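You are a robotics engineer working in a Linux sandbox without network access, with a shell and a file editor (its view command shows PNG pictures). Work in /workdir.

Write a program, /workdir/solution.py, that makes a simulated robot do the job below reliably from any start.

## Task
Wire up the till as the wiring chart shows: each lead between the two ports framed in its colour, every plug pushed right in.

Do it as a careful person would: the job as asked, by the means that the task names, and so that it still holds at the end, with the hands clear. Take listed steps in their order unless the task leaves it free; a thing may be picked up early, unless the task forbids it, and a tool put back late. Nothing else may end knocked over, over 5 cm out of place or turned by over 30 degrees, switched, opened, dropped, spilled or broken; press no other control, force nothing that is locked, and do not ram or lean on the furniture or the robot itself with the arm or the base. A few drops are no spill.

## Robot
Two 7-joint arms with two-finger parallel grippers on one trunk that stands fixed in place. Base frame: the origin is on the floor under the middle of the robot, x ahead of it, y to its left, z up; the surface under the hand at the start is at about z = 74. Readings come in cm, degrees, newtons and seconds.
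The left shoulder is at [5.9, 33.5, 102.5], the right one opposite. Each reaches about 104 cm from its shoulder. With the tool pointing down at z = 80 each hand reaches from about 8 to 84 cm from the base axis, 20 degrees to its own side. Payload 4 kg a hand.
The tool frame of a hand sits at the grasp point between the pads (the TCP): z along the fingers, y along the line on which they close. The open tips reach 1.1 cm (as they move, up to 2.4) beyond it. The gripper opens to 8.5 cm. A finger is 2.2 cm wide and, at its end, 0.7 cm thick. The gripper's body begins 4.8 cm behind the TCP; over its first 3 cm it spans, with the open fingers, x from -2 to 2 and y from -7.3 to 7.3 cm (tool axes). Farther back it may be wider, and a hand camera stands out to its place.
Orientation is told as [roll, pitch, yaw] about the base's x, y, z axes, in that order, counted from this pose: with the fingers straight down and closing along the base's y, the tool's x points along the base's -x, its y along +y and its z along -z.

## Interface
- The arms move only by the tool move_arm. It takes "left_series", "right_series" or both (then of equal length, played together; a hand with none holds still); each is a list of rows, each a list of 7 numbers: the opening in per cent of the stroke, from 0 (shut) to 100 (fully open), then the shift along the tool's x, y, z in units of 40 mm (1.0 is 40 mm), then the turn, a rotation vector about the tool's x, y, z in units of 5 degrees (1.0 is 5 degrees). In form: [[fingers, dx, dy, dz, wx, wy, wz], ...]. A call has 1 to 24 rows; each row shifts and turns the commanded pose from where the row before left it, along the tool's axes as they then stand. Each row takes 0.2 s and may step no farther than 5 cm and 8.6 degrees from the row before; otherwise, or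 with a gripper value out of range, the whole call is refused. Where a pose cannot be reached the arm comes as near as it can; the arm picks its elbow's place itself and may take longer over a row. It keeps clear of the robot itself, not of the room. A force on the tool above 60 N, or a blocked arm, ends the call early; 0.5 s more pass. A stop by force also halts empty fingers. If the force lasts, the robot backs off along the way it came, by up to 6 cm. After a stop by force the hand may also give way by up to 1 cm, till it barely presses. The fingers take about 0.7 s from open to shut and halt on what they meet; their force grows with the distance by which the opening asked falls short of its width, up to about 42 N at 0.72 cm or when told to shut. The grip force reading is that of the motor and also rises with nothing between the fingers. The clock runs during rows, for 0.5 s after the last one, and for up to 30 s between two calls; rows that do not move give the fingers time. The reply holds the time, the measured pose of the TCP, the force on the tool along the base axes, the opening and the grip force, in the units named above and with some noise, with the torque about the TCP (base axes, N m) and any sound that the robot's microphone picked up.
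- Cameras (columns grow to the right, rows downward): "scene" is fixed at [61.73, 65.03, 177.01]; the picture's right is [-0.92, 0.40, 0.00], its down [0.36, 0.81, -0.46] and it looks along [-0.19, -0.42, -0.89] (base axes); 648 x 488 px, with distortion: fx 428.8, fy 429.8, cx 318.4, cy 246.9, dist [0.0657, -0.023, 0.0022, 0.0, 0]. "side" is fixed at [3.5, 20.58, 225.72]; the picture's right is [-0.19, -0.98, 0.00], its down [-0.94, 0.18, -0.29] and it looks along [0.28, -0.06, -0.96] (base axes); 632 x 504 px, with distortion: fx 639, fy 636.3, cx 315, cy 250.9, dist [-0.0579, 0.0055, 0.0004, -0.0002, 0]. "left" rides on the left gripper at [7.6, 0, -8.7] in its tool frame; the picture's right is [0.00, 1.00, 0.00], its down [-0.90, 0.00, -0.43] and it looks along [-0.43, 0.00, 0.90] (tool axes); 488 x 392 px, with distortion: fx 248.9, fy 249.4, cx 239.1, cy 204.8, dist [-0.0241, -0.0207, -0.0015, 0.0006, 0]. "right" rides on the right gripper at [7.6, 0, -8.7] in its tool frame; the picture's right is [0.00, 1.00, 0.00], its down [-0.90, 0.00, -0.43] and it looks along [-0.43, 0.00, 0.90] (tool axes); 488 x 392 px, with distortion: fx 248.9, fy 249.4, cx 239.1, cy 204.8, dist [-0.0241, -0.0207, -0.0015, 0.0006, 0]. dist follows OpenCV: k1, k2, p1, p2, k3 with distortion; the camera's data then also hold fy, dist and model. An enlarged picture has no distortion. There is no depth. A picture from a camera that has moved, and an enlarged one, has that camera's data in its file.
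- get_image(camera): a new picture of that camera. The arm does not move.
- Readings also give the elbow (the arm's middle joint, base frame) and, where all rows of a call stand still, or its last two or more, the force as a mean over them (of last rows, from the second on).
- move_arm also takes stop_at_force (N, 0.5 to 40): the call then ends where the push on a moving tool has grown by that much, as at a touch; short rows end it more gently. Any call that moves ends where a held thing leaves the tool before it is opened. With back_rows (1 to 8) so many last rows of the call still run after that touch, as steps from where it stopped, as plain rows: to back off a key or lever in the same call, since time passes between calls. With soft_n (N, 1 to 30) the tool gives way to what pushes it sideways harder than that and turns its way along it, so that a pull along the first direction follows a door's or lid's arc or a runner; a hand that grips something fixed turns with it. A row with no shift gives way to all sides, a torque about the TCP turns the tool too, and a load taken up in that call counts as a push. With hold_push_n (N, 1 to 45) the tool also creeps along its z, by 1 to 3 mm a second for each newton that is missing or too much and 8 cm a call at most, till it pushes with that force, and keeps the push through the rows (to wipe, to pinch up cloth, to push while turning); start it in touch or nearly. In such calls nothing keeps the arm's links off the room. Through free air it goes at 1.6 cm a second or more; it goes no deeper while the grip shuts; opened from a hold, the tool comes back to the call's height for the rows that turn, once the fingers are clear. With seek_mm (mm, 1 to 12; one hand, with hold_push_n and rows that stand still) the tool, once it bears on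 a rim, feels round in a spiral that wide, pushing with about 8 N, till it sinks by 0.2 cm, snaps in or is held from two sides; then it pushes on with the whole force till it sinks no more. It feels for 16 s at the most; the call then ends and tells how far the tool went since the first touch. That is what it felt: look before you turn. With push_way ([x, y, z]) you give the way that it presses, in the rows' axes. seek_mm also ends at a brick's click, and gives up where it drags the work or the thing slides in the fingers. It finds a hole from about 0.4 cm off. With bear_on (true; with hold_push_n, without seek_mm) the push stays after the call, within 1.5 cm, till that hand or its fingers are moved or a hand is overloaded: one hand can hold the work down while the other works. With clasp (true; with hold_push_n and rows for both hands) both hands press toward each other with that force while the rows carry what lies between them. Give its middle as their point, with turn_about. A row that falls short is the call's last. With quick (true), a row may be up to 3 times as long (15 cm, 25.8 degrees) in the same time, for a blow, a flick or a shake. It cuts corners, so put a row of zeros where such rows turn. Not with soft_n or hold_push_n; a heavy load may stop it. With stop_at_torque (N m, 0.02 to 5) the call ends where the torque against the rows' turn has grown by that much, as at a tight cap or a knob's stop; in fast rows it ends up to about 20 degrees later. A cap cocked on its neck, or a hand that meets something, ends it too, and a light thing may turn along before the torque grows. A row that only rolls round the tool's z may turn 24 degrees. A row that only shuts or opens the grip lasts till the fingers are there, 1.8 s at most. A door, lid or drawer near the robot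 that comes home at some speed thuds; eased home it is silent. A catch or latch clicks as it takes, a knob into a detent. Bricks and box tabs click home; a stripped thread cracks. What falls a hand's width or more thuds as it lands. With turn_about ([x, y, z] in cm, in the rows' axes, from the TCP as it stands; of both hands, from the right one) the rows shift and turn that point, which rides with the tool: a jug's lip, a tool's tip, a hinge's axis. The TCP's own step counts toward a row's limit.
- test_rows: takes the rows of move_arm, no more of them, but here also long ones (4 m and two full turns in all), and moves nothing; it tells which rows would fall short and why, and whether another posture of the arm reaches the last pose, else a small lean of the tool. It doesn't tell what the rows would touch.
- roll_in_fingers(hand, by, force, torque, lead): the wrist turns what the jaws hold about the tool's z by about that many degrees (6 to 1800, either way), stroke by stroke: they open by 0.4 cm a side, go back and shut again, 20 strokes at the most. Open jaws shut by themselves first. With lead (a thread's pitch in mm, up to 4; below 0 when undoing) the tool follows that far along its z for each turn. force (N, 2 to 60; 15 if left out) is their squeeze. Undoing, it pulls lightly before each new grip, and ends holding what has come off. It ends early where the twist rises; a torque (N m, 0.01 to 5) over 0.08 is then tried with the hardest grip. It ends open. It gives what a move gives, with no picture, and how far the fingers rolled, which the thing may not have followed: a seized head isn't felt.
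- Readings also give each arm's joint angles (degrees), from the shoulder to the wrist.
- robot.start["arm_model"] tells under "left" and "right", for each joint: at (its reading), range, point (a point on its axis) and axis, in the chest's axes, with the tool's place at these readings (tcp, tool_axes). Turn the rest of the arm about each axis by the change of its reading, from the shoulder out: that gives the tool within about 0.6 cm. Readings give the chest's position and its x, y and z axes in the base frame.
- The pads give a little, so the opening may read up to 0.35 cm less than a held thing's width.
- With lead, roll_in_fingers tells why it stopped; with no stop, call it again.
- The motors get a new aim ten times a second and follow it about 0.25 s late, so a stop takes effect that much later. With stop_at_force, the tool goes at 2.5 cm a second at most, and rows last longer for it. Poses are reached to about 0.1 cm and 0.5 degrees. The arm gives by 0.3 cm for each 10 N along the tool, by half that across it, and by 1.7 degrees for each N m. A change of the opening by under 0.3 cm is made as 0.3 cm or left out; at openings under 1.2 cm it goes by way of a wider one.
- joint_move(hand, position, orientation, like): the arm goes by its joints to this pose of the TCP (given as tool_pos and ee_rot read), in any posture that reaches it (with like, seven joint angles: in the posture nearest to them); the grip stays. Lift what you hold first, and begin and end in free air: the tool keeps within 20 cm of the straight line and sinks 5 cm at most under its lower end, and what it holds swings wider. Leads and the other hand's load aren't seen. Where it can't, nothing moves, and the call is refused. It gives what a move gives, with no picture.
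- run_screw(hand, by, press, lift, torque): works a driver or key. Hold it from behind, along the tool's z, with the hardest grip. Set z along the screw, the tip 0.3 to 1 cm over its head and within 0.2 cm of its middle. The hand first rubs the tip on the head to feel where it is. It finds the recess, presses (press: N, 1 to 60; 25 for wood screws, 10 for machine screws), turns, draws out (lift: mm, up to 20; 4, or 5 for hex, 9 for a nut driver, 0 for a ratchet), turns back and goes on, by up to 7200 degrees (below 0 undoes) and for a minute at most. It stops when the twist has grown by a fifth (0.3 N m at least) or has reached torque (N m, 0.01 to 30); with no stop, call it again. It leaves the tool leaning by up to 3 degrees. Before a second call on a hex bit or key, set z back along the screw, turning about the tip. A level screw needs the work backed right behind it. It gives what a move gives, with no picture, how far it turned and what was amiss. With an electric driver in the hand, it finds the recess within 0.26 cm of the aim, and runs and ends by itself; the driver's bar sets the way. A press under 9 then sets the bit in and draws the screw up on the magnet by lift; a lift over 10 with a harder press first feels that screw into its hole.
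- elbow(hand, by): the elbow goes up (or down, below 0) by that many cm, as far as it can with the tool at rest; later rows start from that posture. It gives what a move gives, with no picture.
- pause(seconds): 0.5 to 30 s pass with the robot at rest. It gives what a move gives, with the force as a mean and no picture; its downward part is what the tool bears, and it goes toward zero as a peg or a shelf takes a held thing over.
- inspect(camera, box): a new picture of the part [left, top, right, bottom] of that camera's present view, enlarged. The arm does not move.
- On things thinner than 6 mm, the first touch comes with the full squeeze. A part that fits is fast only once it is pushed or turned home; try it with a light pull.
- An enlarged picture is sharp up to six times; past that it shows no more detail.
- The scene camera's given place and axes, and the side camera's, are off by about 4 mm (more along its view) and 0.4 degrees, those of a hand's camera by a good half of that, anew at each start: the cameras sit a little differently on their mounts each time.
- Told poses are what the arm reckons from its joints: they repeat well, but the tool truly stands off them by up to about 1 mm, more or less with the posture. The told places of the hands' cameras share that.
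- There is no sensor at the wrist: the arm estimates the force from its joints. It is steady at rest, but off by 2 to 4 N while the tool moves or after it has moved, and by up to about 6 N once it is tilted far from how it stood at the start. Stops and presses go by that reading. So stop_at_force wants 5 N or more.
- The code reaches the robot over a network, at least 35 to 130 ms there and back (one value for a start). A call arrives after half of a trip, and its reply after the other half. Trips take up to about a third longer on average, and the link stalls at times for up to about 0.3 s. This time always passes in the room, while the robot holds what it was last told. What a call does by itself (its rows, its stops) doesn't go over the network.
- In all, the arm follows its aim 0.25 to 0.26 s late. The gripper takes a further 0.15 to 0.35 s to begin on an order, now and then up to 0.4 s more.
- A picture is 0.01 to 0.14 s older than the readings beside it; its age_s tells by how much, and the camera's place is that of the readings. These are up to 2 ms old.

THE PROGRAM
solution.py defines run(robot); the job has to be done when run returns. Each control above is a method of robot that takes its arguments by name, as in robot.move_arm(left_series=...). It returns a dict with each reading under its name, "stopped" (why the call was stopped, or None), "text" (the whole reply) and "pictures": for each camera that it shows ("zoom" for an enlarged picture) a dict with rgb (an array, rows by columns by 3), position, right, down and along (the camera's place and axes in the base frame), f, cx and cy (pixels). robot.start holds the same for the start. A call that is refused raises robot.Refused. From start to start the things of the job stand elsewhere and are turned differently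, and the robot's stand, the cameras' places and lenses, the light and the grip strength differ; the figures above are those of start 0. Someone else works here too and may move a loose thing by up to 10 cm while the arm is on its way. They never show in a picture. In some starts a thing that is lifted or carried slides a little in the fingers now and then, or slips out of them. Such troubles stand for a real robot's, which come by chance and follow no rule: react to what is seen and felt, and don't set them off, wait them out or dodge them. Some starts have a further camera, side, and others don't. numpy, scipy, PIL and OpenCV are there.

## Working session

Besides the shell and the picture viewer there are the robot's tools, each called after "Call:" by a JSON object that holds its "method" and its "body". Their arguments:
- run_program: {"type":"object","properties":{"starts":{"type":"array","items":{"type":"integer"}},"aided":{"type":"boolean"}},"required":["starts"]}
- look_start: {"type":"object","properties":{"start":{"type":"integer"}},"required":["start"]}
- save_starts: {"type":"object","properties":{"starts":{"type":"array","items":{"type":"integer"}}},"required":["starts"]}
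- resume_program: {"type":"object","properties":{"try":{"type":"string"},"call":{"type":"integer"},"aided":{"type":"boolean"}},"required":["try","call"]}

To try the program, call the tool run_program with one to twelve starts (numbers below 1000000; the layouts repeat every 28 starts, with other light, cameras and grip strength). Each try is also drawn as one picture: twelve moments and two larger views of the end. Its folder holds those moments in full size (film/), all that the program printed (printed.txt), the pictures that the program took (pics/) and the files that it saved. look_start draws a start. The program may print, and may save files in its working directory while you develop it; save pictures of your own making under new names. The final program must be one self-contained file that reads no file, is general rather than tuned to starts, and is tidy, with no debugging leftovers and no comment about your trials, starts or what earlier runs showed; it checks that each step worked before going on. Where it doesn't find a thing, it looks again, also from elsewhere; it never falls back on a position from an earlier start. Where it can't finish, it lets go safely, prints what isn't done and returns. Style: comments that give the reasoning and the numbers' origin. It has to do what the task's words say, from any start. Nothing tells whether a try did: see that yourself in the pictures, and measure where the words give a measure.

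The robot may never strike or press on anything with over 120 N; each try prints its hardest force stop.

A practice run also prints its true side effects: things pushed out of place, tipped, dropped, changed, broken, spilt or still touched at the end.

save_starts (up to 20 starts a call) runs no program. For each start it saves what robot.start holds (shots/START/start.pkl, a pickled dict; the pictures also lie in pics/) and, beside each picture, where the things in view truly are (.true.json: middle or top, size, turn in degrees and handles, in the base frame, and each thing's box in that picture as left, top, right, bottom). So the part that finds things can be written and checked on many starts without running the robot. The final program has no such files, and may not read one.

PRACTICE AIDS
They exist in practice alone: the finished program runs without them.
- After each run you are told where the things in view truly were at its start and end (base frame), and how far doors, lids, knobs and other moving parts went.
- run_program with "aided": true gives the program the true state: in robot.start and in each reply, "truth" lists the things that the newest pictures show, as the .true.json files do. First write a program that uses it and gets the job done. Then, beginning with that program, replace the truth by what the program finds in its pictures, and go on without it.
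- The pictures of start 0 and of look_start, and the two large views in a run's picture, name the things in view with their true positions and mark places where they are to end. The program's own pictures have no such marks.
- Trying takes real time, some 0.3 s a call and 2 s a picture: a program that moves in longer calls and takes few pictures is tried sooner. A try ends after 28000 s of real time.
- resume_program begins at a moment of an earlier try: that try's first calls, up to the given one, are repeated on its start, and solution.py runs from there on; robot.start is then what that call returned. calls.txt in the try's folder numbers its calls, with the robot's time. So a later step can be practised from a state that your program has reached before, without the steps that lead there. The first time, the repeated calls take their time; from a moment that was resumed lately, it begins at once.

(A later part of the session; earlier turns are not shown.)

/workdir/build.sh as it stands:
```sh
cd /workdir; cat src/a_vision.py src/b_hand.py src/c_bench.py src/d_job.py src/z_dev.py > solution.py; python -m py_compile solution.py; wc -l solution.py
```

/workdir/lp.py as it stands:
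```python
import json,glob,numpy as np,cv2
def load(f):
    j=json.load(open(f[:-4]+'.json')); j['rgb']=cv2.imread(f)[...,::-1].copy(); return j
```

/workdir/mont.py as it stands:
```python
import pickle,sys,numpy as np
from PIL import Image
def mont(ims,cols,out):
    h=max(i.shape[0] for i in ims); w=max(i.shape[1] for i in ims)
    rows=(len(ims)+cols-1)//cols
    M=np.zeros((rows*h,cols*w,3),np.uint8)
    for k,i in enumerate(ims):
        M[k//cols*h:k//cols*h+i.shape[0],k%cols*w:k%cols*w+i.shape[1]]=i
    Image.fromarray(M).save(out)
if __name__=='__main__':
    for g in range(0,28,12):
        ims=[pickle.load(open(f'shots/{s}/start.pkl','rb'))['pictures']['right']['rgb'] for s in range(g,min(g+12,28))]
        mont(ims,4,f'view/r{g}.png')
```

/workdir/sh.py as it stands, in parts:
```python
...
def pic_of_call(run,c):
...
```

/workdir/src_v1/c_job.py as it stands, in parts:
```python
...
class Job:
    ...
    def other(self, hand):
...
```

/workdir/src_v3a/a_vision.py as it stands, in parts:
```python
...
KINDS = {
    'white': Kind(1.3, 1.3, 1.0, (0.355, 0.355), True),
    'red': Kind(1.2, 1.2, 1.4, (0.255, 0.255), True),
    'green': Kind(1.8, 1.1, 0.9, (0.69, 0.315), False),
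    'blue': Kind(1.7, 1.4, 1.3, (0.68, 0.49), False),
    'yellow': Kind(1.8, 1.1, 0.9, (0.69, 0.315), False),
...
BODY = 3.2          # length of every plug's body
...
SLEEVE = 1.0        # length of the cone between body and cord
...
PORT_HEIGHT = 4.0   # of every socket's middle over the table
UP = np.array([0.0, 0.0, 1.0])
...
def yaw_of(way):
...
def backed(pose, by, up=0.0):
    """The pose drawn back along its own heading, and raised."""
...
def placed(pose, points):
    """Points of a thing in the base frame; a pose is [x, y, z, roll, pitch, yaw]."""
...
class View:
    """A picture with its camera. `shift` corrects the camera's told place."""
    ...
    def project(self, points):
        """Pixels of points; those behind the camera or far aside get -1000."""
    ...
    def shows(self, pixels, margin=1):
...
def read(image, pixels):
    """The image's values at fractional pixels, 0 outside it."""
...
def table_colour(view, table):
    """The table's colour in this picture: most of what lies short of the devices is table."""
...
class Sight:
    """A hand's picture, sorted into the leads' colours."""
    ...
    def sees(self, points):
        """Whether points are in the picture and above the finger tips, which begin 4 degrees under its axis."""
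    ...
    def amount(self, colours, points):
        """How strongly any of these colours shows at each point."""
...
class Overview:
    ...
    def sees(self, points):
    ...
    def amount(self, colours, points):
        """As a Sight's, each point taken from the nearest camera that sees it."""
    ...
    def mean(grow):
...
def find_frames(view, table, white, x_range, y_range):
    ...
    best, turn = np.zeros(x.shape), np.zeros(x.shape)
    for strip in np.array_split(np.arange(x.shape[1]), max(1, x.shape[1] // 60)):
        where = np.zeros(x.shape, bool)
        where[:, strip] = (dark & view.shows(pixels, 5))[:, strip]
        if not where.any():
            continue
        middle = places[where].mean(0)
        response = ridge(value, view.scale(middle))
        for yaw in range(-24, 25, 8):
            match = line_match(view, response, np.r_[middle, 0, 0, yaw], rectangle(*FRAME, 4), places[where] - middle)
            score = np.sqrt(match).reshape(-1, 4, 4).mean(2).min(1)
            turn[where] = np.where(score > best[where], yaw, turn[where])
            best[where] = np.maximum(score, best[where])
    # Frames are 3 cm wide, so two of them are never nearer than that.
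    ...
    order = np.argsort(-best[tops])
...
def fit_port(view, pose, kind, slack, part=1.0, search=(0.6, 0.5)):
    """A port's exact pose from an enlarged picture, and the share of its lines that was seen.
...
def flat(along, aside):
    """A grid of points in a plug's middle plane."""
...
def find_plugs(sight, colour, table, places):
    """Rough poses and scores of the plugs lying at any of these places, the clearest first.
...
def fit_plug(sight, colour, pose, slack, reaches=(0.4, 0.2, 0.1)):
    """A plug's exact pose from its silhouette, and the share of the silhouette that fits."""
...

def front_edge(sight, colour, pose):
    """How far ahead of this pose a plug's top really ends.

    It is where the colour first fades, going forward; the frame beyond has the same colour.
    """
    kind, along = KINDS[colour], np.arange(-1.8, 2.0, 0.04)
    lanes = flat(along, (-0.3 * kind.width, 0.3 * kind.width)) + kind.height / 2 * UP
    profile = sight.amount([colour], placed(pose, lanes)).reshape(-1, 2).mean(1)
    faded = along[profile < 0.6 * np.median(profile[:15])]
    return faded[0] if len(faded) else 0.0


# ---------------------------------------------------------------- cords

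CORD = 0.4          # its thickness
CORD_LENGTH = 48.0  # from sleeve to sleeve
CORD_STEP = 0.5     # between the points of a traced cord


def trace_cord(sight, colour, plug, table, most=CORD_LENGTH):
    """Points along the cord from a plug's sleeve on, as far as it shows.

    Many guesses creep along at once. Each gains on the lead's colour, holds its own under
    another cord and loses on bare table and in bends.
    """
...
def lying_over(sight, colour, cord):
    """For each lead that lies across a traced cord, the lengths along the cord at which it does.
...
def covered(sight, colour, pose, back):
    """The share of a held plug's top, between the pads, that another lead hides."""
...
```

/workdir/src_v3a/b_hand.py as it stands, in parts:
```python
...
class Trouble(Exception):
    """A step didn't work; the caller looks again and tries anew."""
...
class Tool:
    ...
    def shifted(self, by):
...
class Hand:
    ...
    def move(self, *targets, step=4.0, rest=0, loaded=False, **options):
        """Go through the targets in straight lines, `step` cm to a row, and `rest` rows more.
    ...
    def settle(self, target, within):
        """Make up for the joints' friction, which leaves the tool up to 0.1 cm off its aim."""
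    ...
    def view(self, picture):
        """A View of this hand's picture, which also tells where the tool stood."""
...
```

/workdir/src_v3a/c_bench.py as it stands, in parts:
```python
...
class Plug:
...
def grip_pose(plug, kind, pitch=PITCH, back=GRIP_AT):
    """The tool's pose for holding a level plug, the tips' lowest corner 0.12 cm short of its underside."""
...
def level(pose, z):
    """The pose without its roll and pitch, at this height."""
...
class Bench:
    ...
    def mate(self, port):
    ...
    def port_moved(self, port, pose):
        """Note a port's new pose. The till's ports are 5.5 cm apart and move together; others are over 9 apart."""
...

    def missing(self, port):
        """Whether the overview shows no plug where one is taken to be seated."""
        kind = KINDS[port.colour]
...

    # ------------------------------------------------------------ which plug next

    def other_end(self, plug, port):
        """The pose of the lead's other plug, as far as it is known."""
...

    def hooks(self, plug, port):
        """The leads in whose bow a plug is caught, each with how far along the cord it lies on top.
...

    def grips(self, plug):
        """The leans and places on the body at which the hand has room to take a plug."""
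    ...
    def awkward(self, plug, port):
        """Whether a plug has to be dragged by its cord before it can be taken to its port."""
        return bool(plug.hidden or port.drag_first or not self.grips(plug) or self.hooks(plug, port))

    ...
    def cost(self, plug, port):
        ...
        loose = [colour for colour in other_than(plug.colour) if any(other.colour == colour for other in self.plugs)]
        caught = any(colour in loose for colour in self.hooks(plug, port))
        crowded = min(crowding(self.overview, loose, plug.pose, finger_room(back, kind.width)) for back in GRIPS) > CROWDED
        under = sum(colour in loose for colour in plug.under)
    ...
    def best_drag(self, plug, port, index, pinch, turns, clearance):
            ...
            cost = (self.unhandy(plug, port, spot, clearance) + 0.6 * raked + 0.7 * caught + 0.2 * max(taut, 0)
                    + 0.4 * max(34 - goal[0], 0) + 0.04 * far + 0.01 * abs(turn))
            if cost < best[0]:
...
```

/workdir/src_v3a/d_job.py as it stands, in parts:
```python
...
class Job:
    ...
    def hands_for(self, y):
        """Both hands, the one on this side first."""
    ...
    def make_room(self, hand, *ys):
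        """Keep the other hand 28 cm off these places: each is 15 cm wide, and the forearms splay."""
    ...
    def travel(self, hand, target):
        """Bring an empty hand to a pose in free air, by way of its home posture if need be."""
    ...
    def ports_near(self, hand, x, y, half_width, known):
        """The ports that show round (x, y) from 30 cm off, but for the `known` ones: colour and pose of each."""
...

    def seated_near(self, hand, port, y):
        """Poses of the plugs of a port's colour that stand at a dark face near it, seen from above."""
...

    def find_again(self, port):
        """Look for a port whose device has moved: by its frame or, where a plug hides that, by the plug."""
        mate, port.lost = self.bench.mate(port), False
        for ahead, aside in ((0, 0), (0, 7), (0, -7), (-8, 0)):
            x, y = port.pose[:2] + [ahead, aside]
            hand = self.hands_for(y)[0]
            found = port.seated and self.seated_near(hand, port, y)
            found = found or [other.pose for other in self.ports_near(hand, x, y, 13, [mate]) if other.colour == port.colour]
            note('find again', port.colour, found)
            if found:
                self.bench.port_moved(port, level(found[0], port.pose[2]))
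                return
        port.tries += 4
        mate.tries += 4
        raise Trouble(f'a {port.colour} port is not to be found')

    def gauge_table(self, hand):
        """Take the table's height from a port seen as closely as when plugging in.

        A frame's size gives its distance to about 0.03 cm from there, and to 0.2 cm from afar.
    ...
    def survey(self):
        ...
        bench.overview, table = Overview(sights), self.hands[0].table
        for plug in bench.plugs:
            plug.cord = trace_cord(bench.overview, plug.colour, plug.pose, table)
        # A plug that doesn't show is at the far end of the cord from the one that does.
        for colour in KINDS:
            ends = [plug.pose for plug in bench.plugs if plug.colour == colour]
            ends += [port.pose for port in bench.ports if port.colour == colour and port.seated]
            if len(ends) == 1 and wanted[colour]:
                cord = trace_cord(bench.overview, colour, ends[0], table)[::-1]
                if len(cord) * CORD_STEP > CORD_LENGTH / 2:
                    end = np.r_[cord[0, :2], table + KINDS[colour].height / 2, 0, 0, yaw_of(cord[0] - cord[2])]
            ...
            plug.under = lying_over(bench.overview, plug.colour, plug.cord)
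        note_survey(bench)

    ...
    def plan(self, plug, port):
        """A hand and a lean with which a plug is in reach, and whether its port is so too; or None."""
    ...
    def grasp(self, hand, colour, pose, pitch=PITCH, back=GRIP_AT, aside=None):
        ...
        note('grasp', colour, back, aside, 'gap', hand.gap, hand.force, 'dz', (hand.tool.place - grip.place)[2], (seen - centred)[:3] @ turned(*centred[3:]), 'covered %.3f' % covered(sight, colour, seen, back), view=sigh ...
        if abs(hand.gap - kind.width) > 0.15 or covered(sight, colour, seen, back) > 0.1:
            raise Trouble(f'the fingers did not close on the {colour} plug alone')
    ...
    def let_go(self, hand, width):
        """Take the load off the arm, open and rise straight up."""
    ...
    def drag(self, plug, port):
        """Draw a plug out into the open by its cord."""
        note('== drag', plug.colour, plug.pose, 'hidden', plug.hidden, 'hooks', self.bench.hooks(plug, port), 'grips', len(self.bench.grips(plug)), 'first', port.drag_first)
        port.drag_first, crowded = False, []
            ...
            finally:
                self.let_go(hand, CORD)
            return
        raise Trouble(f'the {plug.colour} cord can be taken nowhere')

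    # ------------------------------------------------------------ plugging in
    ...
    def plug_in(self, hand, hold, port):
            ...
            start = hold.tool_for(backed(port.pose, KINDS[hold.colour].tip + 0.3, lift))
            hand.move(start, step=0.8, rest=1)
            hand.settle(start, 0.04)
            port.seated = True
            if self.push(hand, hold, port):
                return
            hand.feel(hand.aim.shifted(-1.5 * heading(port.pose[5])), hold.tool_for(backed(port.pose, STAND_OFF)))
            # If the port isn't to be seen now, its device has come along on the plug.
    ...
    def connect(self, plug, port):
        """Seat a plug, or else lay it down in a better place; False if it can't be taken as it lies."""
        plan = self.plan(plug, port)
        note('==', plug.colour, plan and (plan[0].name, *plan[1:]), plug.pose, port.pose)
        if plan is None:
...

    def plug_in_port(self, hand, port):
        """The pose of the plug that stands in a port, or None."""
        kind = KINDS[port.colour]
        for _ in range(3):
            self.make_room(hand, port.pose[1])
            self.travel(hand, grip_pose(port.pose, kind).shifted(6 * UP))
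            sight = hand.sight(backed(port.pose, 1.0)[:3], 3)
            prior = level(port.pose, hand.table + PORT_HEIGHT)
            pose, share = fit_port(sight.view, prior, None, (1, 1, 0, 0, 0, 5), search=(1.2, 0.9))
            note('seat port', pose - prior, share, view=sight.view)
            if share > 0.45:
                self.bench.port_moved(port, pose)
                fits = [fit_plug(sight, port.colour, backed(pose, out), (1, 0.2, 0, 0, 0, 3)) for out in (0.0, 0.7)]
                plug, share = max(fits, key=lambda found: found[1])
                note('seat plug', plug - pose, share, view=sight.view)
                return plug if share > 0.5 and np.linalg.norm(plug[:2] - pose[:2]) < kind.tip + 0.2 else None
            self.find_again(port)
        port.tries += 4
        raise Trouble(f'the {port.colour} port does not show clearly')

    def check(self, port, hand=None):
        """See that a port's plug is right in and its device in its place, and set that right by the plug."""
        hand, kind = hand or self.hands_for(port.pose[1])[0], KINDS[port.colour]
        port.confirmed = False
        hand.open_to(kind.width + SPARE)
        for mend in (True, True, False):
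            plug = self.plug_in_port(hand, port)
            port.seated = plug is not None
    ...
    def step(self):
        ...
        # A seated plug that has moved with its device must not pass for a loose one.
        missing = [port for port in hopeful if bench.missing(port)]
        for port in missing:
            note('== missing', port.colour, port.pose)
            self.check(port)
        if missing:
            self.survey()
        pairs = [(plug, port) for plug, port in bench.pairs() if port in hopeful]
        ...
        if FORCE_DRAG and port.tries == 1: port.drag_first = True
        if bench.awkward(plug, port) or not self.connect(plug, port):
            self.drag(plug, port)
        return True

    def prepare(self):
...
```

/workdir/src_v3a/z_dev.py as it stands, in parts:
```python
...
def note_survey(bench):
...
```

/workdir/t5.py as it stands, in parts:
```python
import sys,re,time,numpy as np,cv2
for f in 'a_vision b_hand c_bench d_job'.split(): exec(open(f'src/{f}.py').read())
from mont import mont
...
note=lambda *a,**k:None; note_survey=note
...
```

```bash
cd /workdir && cat sh.py sv.py; ls runs | tail -20; ls runs/020_start1 | head -20; nproc; free -g
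```

```text
import sys,cv2,glob,numpy as np
from mont import mont
# usage: sh.py cols run:n,c317,f3,045_zoom ...   n: overlay, cN: last picture at or before call N, fN: film frame
def pic_of_call(run,c):
    calls=[int(l.split()[0]) for l in open(f'runs/{run}/calls.txt') if 'inspect' in l or 'get_image' in l]
    pics=sorted((p for p in glob.glob(f'runs/{run}/pics/*.png') if '/000_' not in p),key=lambda p:int(p.split('/')[-1].split('_')[0]))
    calls=calls[len(calls)-len(pics):]
    return pics[max(i for i,k in enumerate(calls) if k<=c)]
if __name__=='__main__':
    ims=[]
    for a in sys.argv[2:]:
        run,ns=a.split(':')
        for n in ns.split(','):
            if n.isdigit(): f=f'runs/{run}/n{int(n):03d}.jpg'
            elif n[0]=='c': f=pic_of_call(run,int(n[1:]))
            elif n[0]=='f': f=sorted(glob.glob(f'runs/{run}/film/*'))[int(n[1:])]
            else: f=f'runs/{run}/pics/{n}.png'
            im=cv2.imread(f)[...,::-1].copy(); cv2.putText(im,run[4:]+' '+n,(4,16),0,.5,(255,0,255),2); ims.append(im)
    mont(ims,int(sys.argv[1]),'view/a.png')
import sys,re,cv2,numpy as np
from mont import mont
# sv.py run call,call,...  : survey overlays (cropped) at or before these calls
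ims=[]
for a in sys.argv[1:]:
    r,cs=a.split(':')
    S=[(int(m[1]),int(m[2])) for m in re.finditer(r'^\[(\d+)\] survey .*#(\d+)',open(f'runs/{r}/log.txt').read(),re.M)]
    for c in (map(int,cs.split(',')) if cs!='all' else [s[0] for s in S]):
        k,n=[s for s in S if s[0]<=c][-1]
        im=cv2.imread(f'runs/{r}/n{n:03d}.jpg')[...,::-1].copy(); cv2.putText(im,f'{r[4:]} {k}',(4,16),0,.5,(255,0,255),2); ims.append(im)
mont(ims,2,'view/a.png')
014_start1
014_start10
014_start5
015_start5
016_start5
017_start5
018_start5
019_start5
020_start1
020_start10
020_start11
020_start12
020_start14
020_start17
020_start2
020_start21
020_start22
020_start25
020_start3
020_start5
calls.txt
film
film.png
log.txt
n001.jpg
n002.jpg
n003.jpg
n004.jpg
n005.jpg
n006.jpg
n007.jpg
n008.jpg
n009.jpg
n010.jpg
n011.jpg
n012.jpg
n013.jpg
n014.jpg
n015.jpg
n016.jpg
2
               total        used        free      shared  buff/cache   available
Mem:               3           0           3           0           0           3
Swap:              0           0           0
```

```bash
cd /workdir; python lg.py 020_start21 | cut -c1-170 | head -50; grep -h "seat port" runs/020_start{5,10,17,11,2}/log.txt | awk '{print $(NF-1)}' | sort -n | awk '{a[NR]=$1} END{print NR, a[1], a[2], a[3], a[int(NR*.1)], a[int(NR/2)], a[NR]}'; grep -h "seat plug" runs/020_start{5,10,17,11,2}/log.txt | awk '{print $(NF-1)}' | sort -n | awk '{a[NR]=$1} END{print NR, a[1], a[2], a[3], a[int(NR*.1)], a[int(NR/2)], a[NR]}'
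```

```text
41 == white ('right', -12.0, True) (55,-34,-6) (59,-36,-4) 
89 == blue ('left', -12.0, True) (50,32,0) (61,28,-0) 
129 == blue ('left', -12.0, True) (50,22,-6) (62,10,0) 
171 == green ('right', -12.0, True) (48,-12,-24) (61,-16,-0) 
209 == white ('right', -12.0, True) (55,-24,0) (61,-6,-0) 
224 lay down (49,-6,0) 
232 ~ None ['heard: thud'] 
237 find again white [array([61.27, -6.05, 78.04, 0. , 0. , -0.44])] 
260 == white ('right', -12.0, True) (54,-6,48) (61,-6,-0) 
325 == red ('right', -12.0, True) (55,-0,0) (61,-25,-0) 
375 == red ('left', -12.0, True) (55,10,54) (61,-1,-0) 
414 == drag green (61,-4,6) hidden False hooks {} grips 0 first False 
438 == yellow ('left', -12.0, True) (48,16,60) (59,41,-1) 
490 == drag green (53,-3,-72) hidden False hooks {} grips 0 first False 
490 TROUBLE the green cord can be taken nowhere 
496 == drag yellow (56,-0,-24) hidden False hooks {'green': 1.9000000000000001} grips 0 first False 
524 == green ('left', -12.0, True) (34,9,174) (62,5,0) 
539 ~ FORCE
572 == drag yellow (49,3,-174) hidden False hooks {'green': 1.4000000000000001} grips 2 first False 
572 TROUBLE the yellow cord can be taken nowhere 
578 == drag yellow (49,3,-174) hidden False hooks {'green': 1.5} grips 2 first False 
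578 TROUBLE the yellow cord can be taken nowhere 
584 == drag yellow (49,3,-174) hidden False hooks {'green': 1.5} grips 2 first False 
584 TROUBLE the yellow cord can be taken nowhere 
590 == drag yellow (49,3,-174) hidden False hooks {'green': 1.5} grips 2 first False 
590 TROUBLE the yellow cord can be taken nowhere 
596 == drag yellow (49,3,-174) hidden False hooks {'green': 1.4000000000000001} grips 2 first False 
596 TROUBLE the yellow cord can be taken nowhere 
602 == drag yellow (49,3,-174) hidden False hooks {'green': 1.5} grips 2 first False 
602 TROUBLE the yellow cord can be taken nowhere 
608 == drag yellow (49,3,-174) hidden False hooks {'green': 1.5} grips 2 first False 
608 TROUBLE the yellow cord can be taken nowhere 
614 == drag yellow (49,3,-174) hidden False hooks {'green': 1.4000000000000001} grips 2 first False 
614 TROUBLE the yellow cord can be taken nowhere 
620 == drag yellow (49,3,-174) hidden False hooks {'green': 1.5} grips 2 first False 
620 TROUBLE the yellow cord can be taken nowhere 
117 0.19 0.21 0.23 0.77 0.79 0.88
111 0.76 0.80 0.86 0.91 0.98 1.00
```

```bash
cd /workdir && python sv.py 020_start21:41,171,325,414,438,490,524,572; python lg.py 020_start21 209 240 f | cut -c1-200
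```

```text
209 == white ('right', -12.0, True) (55,-24,0) (61,-6,-0) 
214 close white (55,-24,0) 1.00 moved 0.36 0.42 [0.0, 0.0, 0.0, 0.0] #44
218 grasp white 2.30 None gap 1.28 [-0.1 -0.5 2. ] dz 0.01 [-1.88 0.17 -0.04] covered 0.000 #45
223 held 1.28 slid [-0.95 -0.02 0. ] truth [ 2.01 -0.21 0.06] tilt 90 yaw 0.1 #46
223 gap port [ 1.15 -0.76 0. 0. 0. 0.08] 0.32 #47
224 lay down (49,-6,0) 
232 ~ None ['heard: thud'] 
234 port white (61,-6,-0) 1.00 #48
235 port red (61,-1,-1) 1.00 #49
236 port green (61,5,-1) 1.00 #50
237 port green (61,-15,-0) 0.77 #51
237 find again white [array([61.27, -6.05, 78.04, 0. , 0. , -0.44])] 
```

View /workdir/view/a.png

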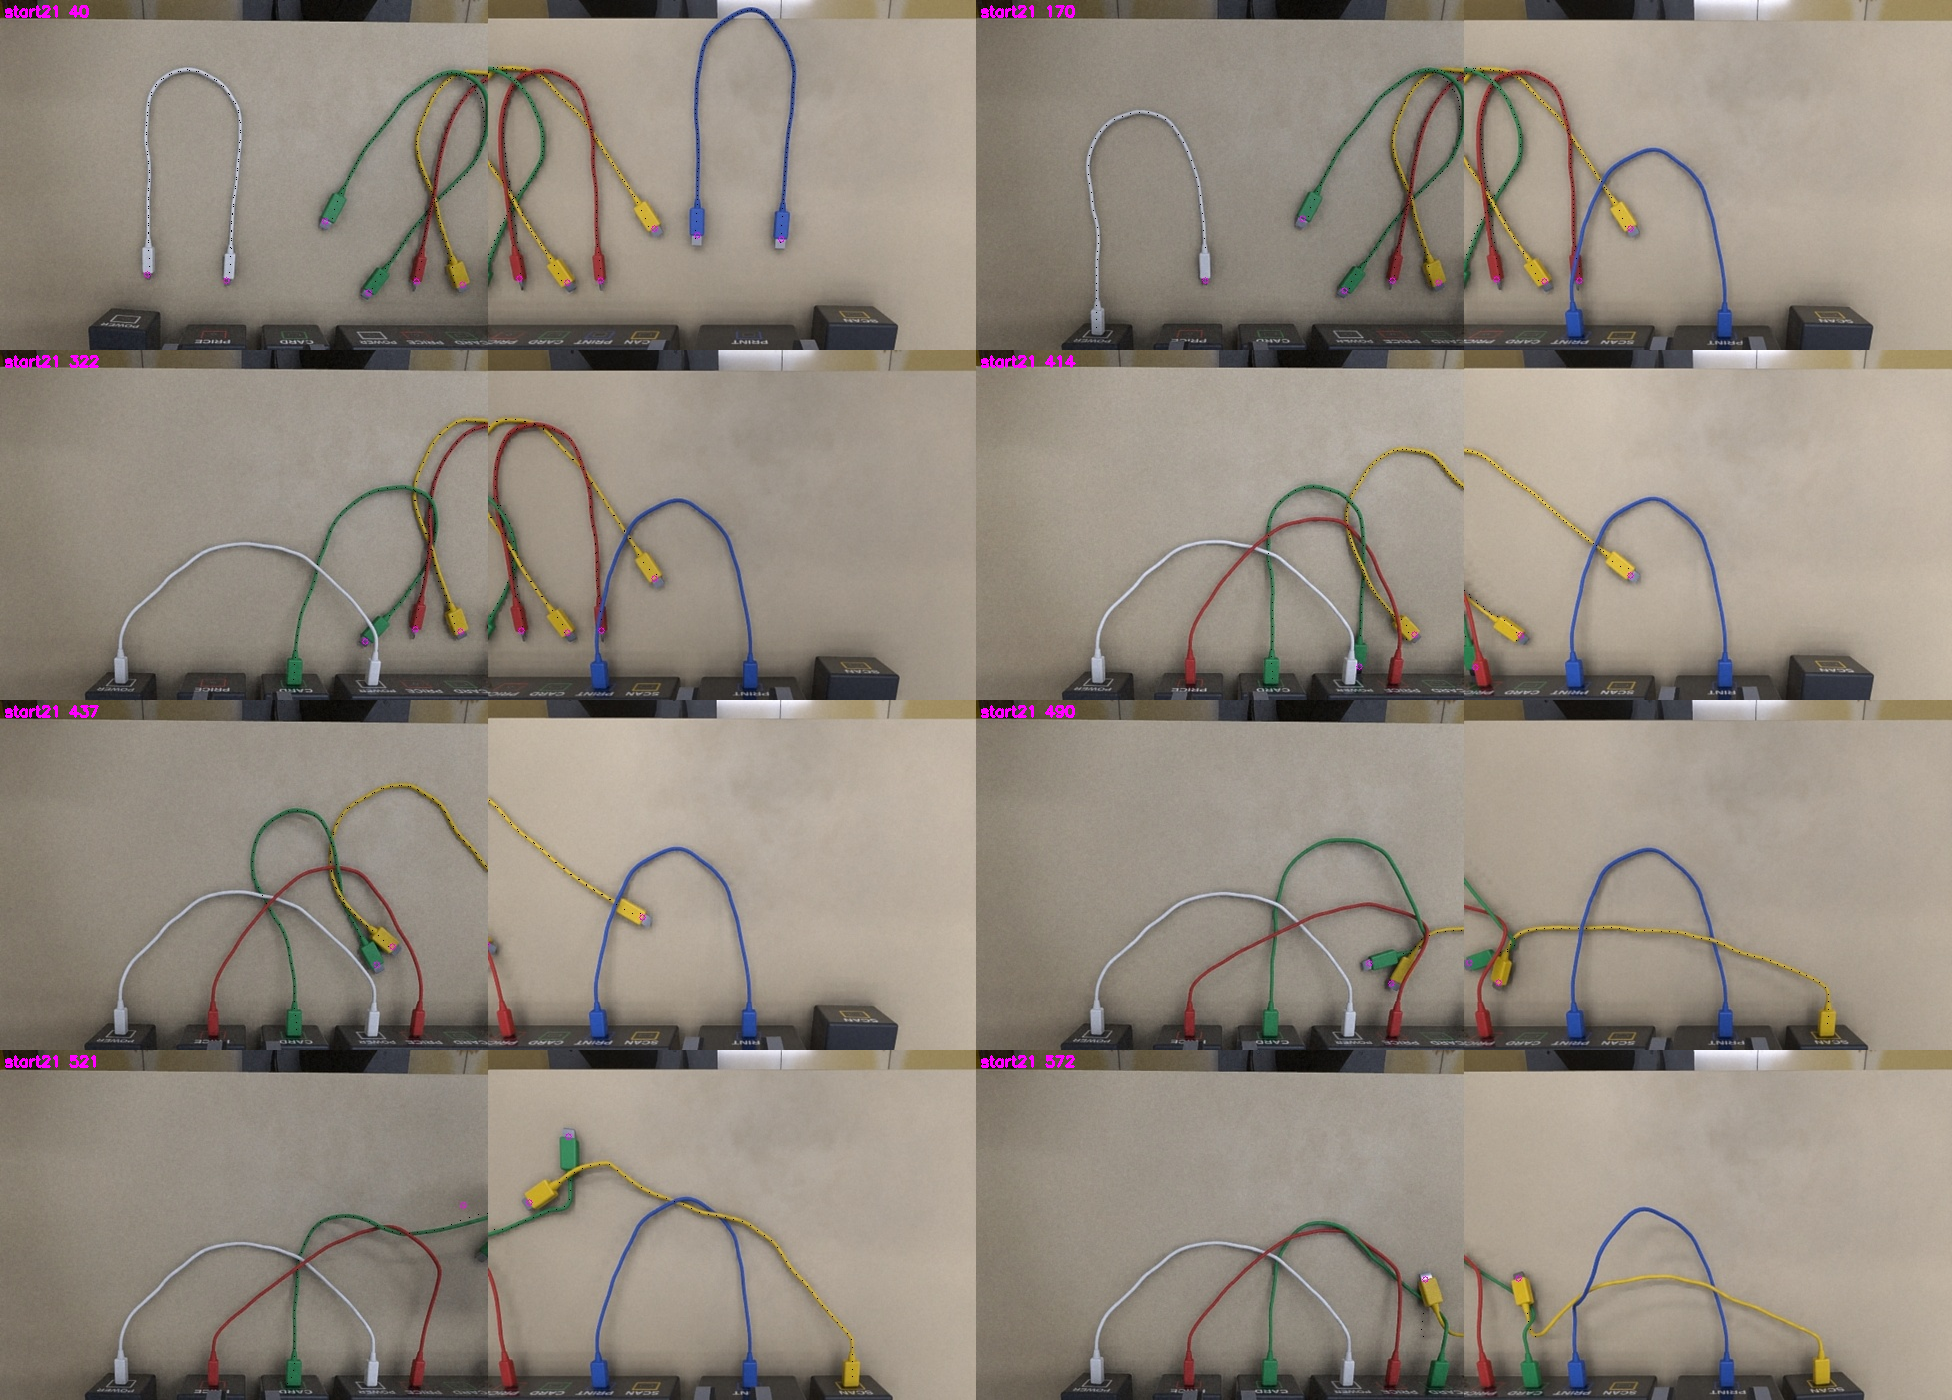

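```bash
cd /workdir && python - <<'EOF'
import re
def sub(path, old, new, count=1):
    s = open(path).read()
    assert s.count(old) >= 1, (path, old[:60])
    assert count != 1 or s.count(old) == 1, ('many', old[:60])
    open(path, 'w').write(s.replace(old, new))
A, B, C, D = ('src/%s.py' % n for n in ('a_vision', 'b_hand', 'c_bench', 'd_job'))

s = open(A).read()
i, j = s.index('def front_edge'), s.index('# ---------------------------------------------------------------- cords')
s = s[:i] + '''def front_edge(sight, colour, pose):
    """How far ahead of this pose a held plug's top really ends, within 0.7 cm.

    It is where the colour first fades, going forward; the frame beyond has the same colour.
    The search begins clear of the pads, whose shadow hides a white plug's colour.
    """
    kind, along = KINDS[colour], np.arange(-0.9, 0.7, 0.04)
    lanes = flat(along, (-0.3 * kind.width, 0.3 * kind.width)) + kind.height / 2 * UP
    profile = sight.amount([colour], placed(pose, lanes)).reshape(-1, 2).mean(1)
    top = profile[along < -0.3].argmax()
    faded = along[top:][profile[top:] < 0.6 * profile[top]]
    return faded[0] if len(faded) and profile[top] > 0.4 else 0.0


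def standing_plugs(sight, colour, white, port, reach):
    """Rough poses of the plugs that stand out from a dark face within reach of a port's pose."""
    places = backed(port, BODY / 2)[:2] + np.mgrid[-reach:reach:0.12, -reach:reach:0.12].reshape(2, -1).T
    face = flat((0.6, 0.9, 1.2), (-0.8, -0.4, 0.4, 0.8))
    return [pose for pose, _ in find_plugs(sight, colour, port[2] - KINDS[colour].height / 2, places)
            if abs(pose[5]) < 60
            and np.median(read(sight.view.rgb[..., 0], sight.view.project(placed(pose, face)))) < 0.5 * white[0]]


''' + s[j:]
s = s.replace('for yaw in range(-24, 25, 8):', 'for yaw in range(-40, 41, 8):')
open(A, 'w').write(s)

s = open(C).read()
i, j = s.index('    def missing(self, port):'), s.index('    # ------------------------------------------------------------ which plug next')
s = s[:i] + '''    def doubtful(self, port):
        """Whether the overview shows no plug where one is taken to be seated, or one where none is."""
        kind = KINDS[port.colour]
        body = placed(port.pose, flat((-1.0, -1.8, -2.6), (-0.25 * kind.width, 0, 0.25 * kind.width)))
        shown = self.overview.amount([port.colour], body).mean()
        return self.overview.sees(body).all() and (shown < 0.45 if port.seated else shown > 0.7)

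    def far_end(self, colour, pose, table):
        """A lead's other plug, placed by tracing the cord from the one at this pose; None if too little shows."""
        cord = trace_cord(self.overview, colour, pose, table)[::-1]
        if len(cord) * CORD_STEP < CORD_LENGTH / 2:
            return None
        end = np.r_[cord[0, :2], table + KINDS[colour].height / 2, 0, 0, yaw_of(cord[0] - cord[2])]
        return Plug(colour, backed(end, -BODY - SLEEVE), 0.0, cord, lying_over(self.overview, colour, cord), hidden=True)

''' + s[j:]
i, j = s.index('    def hooks(self, plug, port):'), s.index('    def grips(self, plug):')
s = s[:i] + '''    def hooks(self, plug):
        """The leads that a plug is caught under, each with how far along the cord it lies on top.

        Lifted from there, the plug would wind the two leads round each other. Leads wired side
        by side have slack enough for that. With 8 cm or more between their ports they would pull
        each other tight, and haul the devices along. The cord's far half is the other plug's affair.
        """
        spans = {colour: [port.first[1] for port in self.ports if port.colour == colour] for colour in KINDS}
        own, near = spans[plug.colour], 0.58 * CORD_LENGTH
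        return {colour: lengths[lengths < near].max() for colour, lengths in plug.under.items()
                if spans[colour] and lengths.min() < near
                and max(min(spans[colour]) - max(own), min(own) - max(spans[colour])) > 8.0}

''' + s[j:]
open(C, 'w').write(s)
sub(C, '''        """Whether a plug has to be dragged by its cord before it can be taken to its port."""
        return bool(plug.hidden or port.drag_first or not self.grips(plug) or self.hooks(plug, port))''',
'''        """Whether a plug is better dragged by its cord first. Where four drags haven't freed it, it is lifted."""
        return bool(plug.hidden or port.drag_first or not self.grips(plug) or (self.hooks(plug) and port.tries <= 4))''')
sub(C, '''        caught = any(colour in loose for colour in self.hooks(plug, port))
''', '''        hooks = [colour for other in self.plugs if other.colour == plug.colour for colour in self.hooks(other)]
        # A carry pulls at the lead's other plug too, so that one has to be drawn free first.
        caught = any(colour in loose for colour in hooks) + bool(hooks and not self.hooks(plug))
''')
sub(C, 'self.hooks(plug, port)', 'self.hooks(plug)', 2)
sub(C, "+ 0.4 * max(34 - goal[0], 0) + 0.04 * far + 0.01 * abs(turn))", "+ 0.4 * max(34 - goal[0], 0) + 0.04 * far + (0.01 if hooked is None else 0.03) * abs(turn))")

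s = open(D).read()
i, j = s.index('    def seated_near(self'), s.index('    def gauge_table')
s = s[:i] + '''    def find_again(self, port):
        """Look for a port whose device has moved: by its frame or, where a plug hides that, by the plug."""
        mate, port.lost = self.bench.mate(port), False
        for ahead, aside in ((0, 0), (0, 7), (0, -7), (-8, 0)):
            guess = port.pose + [ahead, aside, 0, 0, 0, 0]
            hand = self.hands_for(guess[1])[0]
            found = [other.pose for other in self.ports_near(hand, *guess[:2], 13, [mate]) if other.colour == port.colour]
            if not found:
                plugs = standing_plugs(hand.sight(backed(guess, 3)[:3], 1.5), port.colour, hand.white, guess, 12)
                found = [pose for pose in plugs if abs(pose[1] - mate.pose[1]) > 3.5]
            note('find again', port.colour, found)
            if found:
                self.bench.port_moved(port, level(found[0], port.pose[2]))
                return
        port.tries += 4
        mate.tries += 4
        raise Trouble(f'a {port.colour} port is not to be found')

''' + s[j:]
i, j = s.index("        for plug in bench.plugs:\n            plug.cord = trace_cord"), s.index('        note_survey(bench)')
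s = s[:i] + '''        for plug in bench.plugs:
            plug.cord = trace_cord(bench.overview, plug.colour, plug.pose, table)
            plug.under = lying_over(bench.overview, plug.colour, plug.cord)
        for colour in KINDS:
            ends = [plug.pose for plug in bench.plugs if plug.colour == colour]
            ends += [port.pose for port in bench.ports if port.colour == colour and port.seated]
            if len(ends) == 1 and wanted[colour]:
                bench.plugs += filter(None, [bench.far_end(colour, ends[0], table)])
''' + s[j:]
i, j = s.index('    def plug_in_port(self'), s.index('    def check(self')
s = s[:i] + '''    def plug_in_port(self, hand, port):
        """The pose of the plug that stands in a port, or None."""
        kind = KINDS[port.colour]
        for _ in range(4):
            self.make_room(hand, port.pose[1])
            self.travel(hand, grip_pose(port.pose, kind).shifted(6 * UP))
            sight = hand.sight(backed(port.pose, 1.0)[:3], 3)
            prior = level(port.pose, hand.table + PORT_HEIGHT)
            # A plug is easier to find than the frame that it half hides, so the frame is sought from it.
            plugs = [fit_plug(sight, port.colour, pose, (1, 1, 0, 0, 0, 10))[0]
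                     for pose in standing_plugs(sight, port.colour, hand.white, prior, 3)]
            frames = [fit_port(sight.view, pose, None, (1, 1, 0, 0, 0, 5), search=(1.4, 0.9)) for pose in plugs + [prior]]
            pose, share = max(frames, key=lambda found: found[1])
            note('seat port', len(plugs), pose - prior, share, view=sight.view)
            if share < 0.55:
                self.find_again(port)
                continue
            self.bench.port_moved(port, pose)
            if np.linalg.norm(pose[:2] - prior[:2]) < 1.5 and abs(pose[5] - prior[5]) < 12:
                fits = [fit_plug(sight, port.colour, backed(pose, out), (1, 0.2, 0, 0, 0, 3)) for out in (0.0, 0.7)]
                plug, share = max(fits, key=lambda found: found[1])
                note('seat plug', plug - pose, share, view=sight.view)
                return plug if share > 0.5 and np.linalg.norm(plug[:2] - pose[:2]) < kind.tip + 0.2 else None
        port.tries += 4
        raise Trouble(f'the {port.colour} port does not show clearly')

''' + s[j:]
open(D, 'w').write(s)
sub(D, "covered(sight, colour, seen, back) > 0.1:", "covered(sight, colour, seen, back) > 0.2:")
sub(D, '''            hand.move(start, step=0.8, rest=1)
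            hand.settle(start, 0.04)
            port.seated = True
''', '''            port.seated = True
            hand.move(start, step=0.8, rest=1)
            hand.settle(start, 0.04)
''')
sub(D, '''        """Draw a plug out into the open by its cord."""
        note('== drag', plug.colour, plug.pose, 'hidden', plug.hidden, 'hooks', self.bench.hooks(plug, port), 'grips\'''',
'''        """Draw a plug out into the open by its cord; False if that can be taken nowhere."""
        note('== drag', plug.colour, plug.pose, 'hidden', plug.hidden, 'hooks', self.bench.hooks(plug), 'grips\'''')
sub(D, '''                self.let_go(hand, CORD)
            return
        raise Trouble(f'the {plug.colour} cord can be taken nowhere')
''', '''                self.let_go(hand, CORD)
            return True
        return False
''')
sub(D, "        plan = self.plan(plug, port)\n        note('=='", "        plan = None if plug.hidden else self.plan(plug, port)\n        note('=='")
sub(D, '''        missing = [port for port in hopeful if bench.missing(port)]
        for port in missing:
            note('== missing', port.colour, port.pose)
            self.check(port)
        if missing:
''', '''        doubtful = [port for port in hopeful if bench.doubtful(port)]
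        for port in doubtful:
            note('== doubtful', port.colour, port.pose, port.seated)
            self.check(port)
        if doubtful:
''')
sub(D, '''        if bench.awkward(plug, port) or not self.connect(plug, port):
            self.drag(plug, port)
        return True
''', '''        actions = (self.drag, self.connect) if bench.awkward(plug, port) else (self.connect, self.drag)
        if not any(action(plug, port) for action in actions):
            # A plug that hangs in the air or in a knot may still come down by a pull from farther along.
            end = bench.far_end(plug.colour, bench.other_end(plug, port), self.hands[0].table)
            if end and not plug.hidden:
                self.drag(end, port)
        return True
''')
EOF
sh build.sh; python undef.py; cat t5.py | head -50
```

```text
1827 solution.py
unused local pixels in amount
unused local zero in rectangle
unused local one in rectangle
unused local pixels in mean
unused local y in plug_corners
unused local z in plug_corners
unused local face in standing_plugs
unused local steps in lying_over
unused local own in lying_over
unused local piece in find_cord
unused local aside in finger_room
unused local column in wedge_room
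unused local own in hooks
unused local near in hooks
unused local lands_free in grips
unused local end in spots
unused local lengths in best_drag
unused local high in path_to
unused local places in survey
unused globals []
import sys,re,time,numpy as np,cv2
for f in 'a_vision b_hand c_bench d_job'.split(): exec(open(f'src/{f}.py').read())
from mont import mont
from lp import load
from sh import pic_of_call
note=lambda *a,**k:None; note_survey=note
ims=[]
for a in sys.argv[1:]:
    r,c=a.split(':')[:2]; c=int(c)
    log=open(f'runs/{r}/log.txt').read()
    ports=[]
    for m in re.finditer(r'^\[(\d+)\] port (\w+) \[([^\]]*)\] ([\d.]+)',log,re.M):
        if float(m[4])>.7 and len(ports)<10: p=np.array(m[3].split(),float); ports.append(Port(m[2],p,p))
    ports.sort(key=lambda p:p.pose[1])
    vs=[View(load(pic_of_call(r,k))) for k in (c-3,c)]
    Ss=[Sight(v,table_colour(v,74)) for v in vs]; O=Overview(Ss)
    B=Bench(np.median([p.pose[0] for p in ports])); B.ports=ports; B.middle=(ports[0].pose[1]+ports[-1].pose[1])/2; B.overview=O
    for p in ports:
        p.pose=np.r_[B.face+(0.4),p.pose[1:]] if abs(p.pose[0]-B.face)>.5 and False else p.pose
        best=max(O.amount([p.colour],placed(backed(p.pose,-d),flat((-1,-1.8,-2.6),(-.3,0,.3)))).mean() for d in np.arange(-1,3,.5))
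        p.seated=best>.75
    J=Job.__new__(Job); J.bench=B
    class H: table=74.
    places=np.mgrid[B.face-35:B.face+1:0.15,-60:60:0.15].reshape(2,-1).T
    seen=[p for S in Ss for col in KINDS for p in J.plugs_in(H,S,places,col)]
    for plug in sorted(seen,key=lambda p:-p.score):
        al=[o for o in B.plugs if o.colour==plug.colour]
        if len(al)<sum(p.colour==plug.colour and not p.seated for p in ports) and all(np.linalg.norm(o.pose[:2]-plug.pose[:2])>2 for o in al): B.plugs.append(plug)
    for p in B.plugs: p.cord=trace_cord(O,p.colour,p.pose,74); p.under=lying_over(O,p.colour,p.cord)
    print(a,'seated',[p.colour[0] for p in ports if p.seated])
    print(' '.join('%s%.0f:%.1f%s%s' % (p.colour[0], p.pose[1], B.cost(p, q), ''.join(c[0] for c in p.under),B.hooks(p,q) or '') for p, q in B.pairs()))
    out=[cv2.resize(v.rgb[:350].astype(np.uint8),None,fx=1.5,fy=1.5,interpolation=cv2.INTER_CUBIC) for v in vs]
    for p,q in B.pairs():
        if p.colour[0] in a.split(':')[2]:
            t=time.time(); D=B.drags(p,q); t1=time.time(); sp=B.spots(p,q); print(p.colour,len(D),'%.1f %.1f'%(t1-t,time.time()-t1),sp[0].round())
            for k,(pi,go) in enumerate(D[:3]):
                for v,im in zip(vs,out):
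                    u=(1.5*v.project(np.array([pi[:3],go[:3]]))).astype(int)
                    cv2.arrowedLine(im,tuple(u[0].tolist()),tuple(u[1].tolist()),(255,0,255) if k==0 else (0,0,0),1+(k==0),tipLength=.08)
    ims+=out
mont(ims,2,'view/a.png')
```

```bash
cd /workdir && cat lp.py; cat > t6.py <<'EOF'
import sys,re,glob,numpy as np,cv2
for f in 'a_vision b_hand c_bench d_job'.split(): exec(open(f'src/{f}.py').read())
from lp import load
from sh import pic_of_call
np.set_printoptions(precision=2,suppress=True,linewidth=200)
out={}; st=[]
for d in sorted(glob.glob('runs/020_*')):
    r=d[5:]; log=open(d+'/log.txt').read()
    white=table_colour(View(load(d+'/pics/000_right.png')),74) if glob.glob(d+'/pics/000_right.png') else None
    last=None
    for l in log.splitlines():
        m=re.match(r'\[(\d+)\] close (\w+) \[([^\]]*)\]',l)
        if m: last=np.array(m[3].split(),float)
        m=re.match(r'\[(\d+)\] grasp (\w+) .*dz \S+ \[([^\]]*)\]',l)
        if m and last is not None:
            v=View(load(pic_of_call(r,int(m[1]))))
            if white is None: print('no white'); break
            S=Sight(v,white); out.setdefault(m[2],[]).append((front_edge(S,m[2],last),float(m[3].split()[0]))); last=None
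for c,v in out.items():
    v=np.array(v); print(c,len(v),np.sort(v[:,0]))
EOF
python t6.py
```

```text
import json,glob,numpy as np,cv2
def load(f):
    j=json.load(open(f[:-4]+'.json')); j['rgb']=cv2.imread(f)[...,::-1].copy(); return j
white 28 [-0.58 -0.5  -0.38 -0.38 -0.38 -0.34 -0.3  -0.3  -0.3  -0.26 -0.26 -0.26 -0.26 -0.22 -0.22 -0.14 -0.14 -0.14 -0.14 -0.14 -0.1   0.3   0.34  0.34  0.34  0.34  0.34  0.46]
yellow 23 [-0.38 -0.34 -0.26 -0.22 -0.22 -0.22 -0.22 -0.22 -0.18 -0.18 -0.14 -0.14 -0.14 -0.1   0.02  0.02  0.06  0.1   0.1   0.1   0.14  0.5   0.54]
blue 24 [-0.26 -0.26 -0.22 -0.22 -0.22 -0.22 -0.18 -0.14 -0.14 -0.14 -0.14 -0.1  -0.1  -0.02  0.    0.02  0.06  0.06  0.06  0.1   0.1   0.14  0.5   0.5 ]
red 24 [-0.62 -0.58 -0.54 -0.38 -0.38 -0.34 -0.34 -0.3  -0.3  -0.3  -0.26 -0.26 -0.26 -0.26 -0.22 -0.22 -0.18 -0.18 -0.14 -0.14  0.26  0.34  0.38  0.5 ]
green 25 [-0.58 -0.58 -0.38 -0.34 -0.34 -0.34 -0.34 -0.34 -0.3  -0.3  -0.3  -0.26 -0.26 -0.26 -0.22 -0.18 -0.14 -0.14 -0.14 -0.1   0.1   0.26  0.3   0.34  0.38]
```

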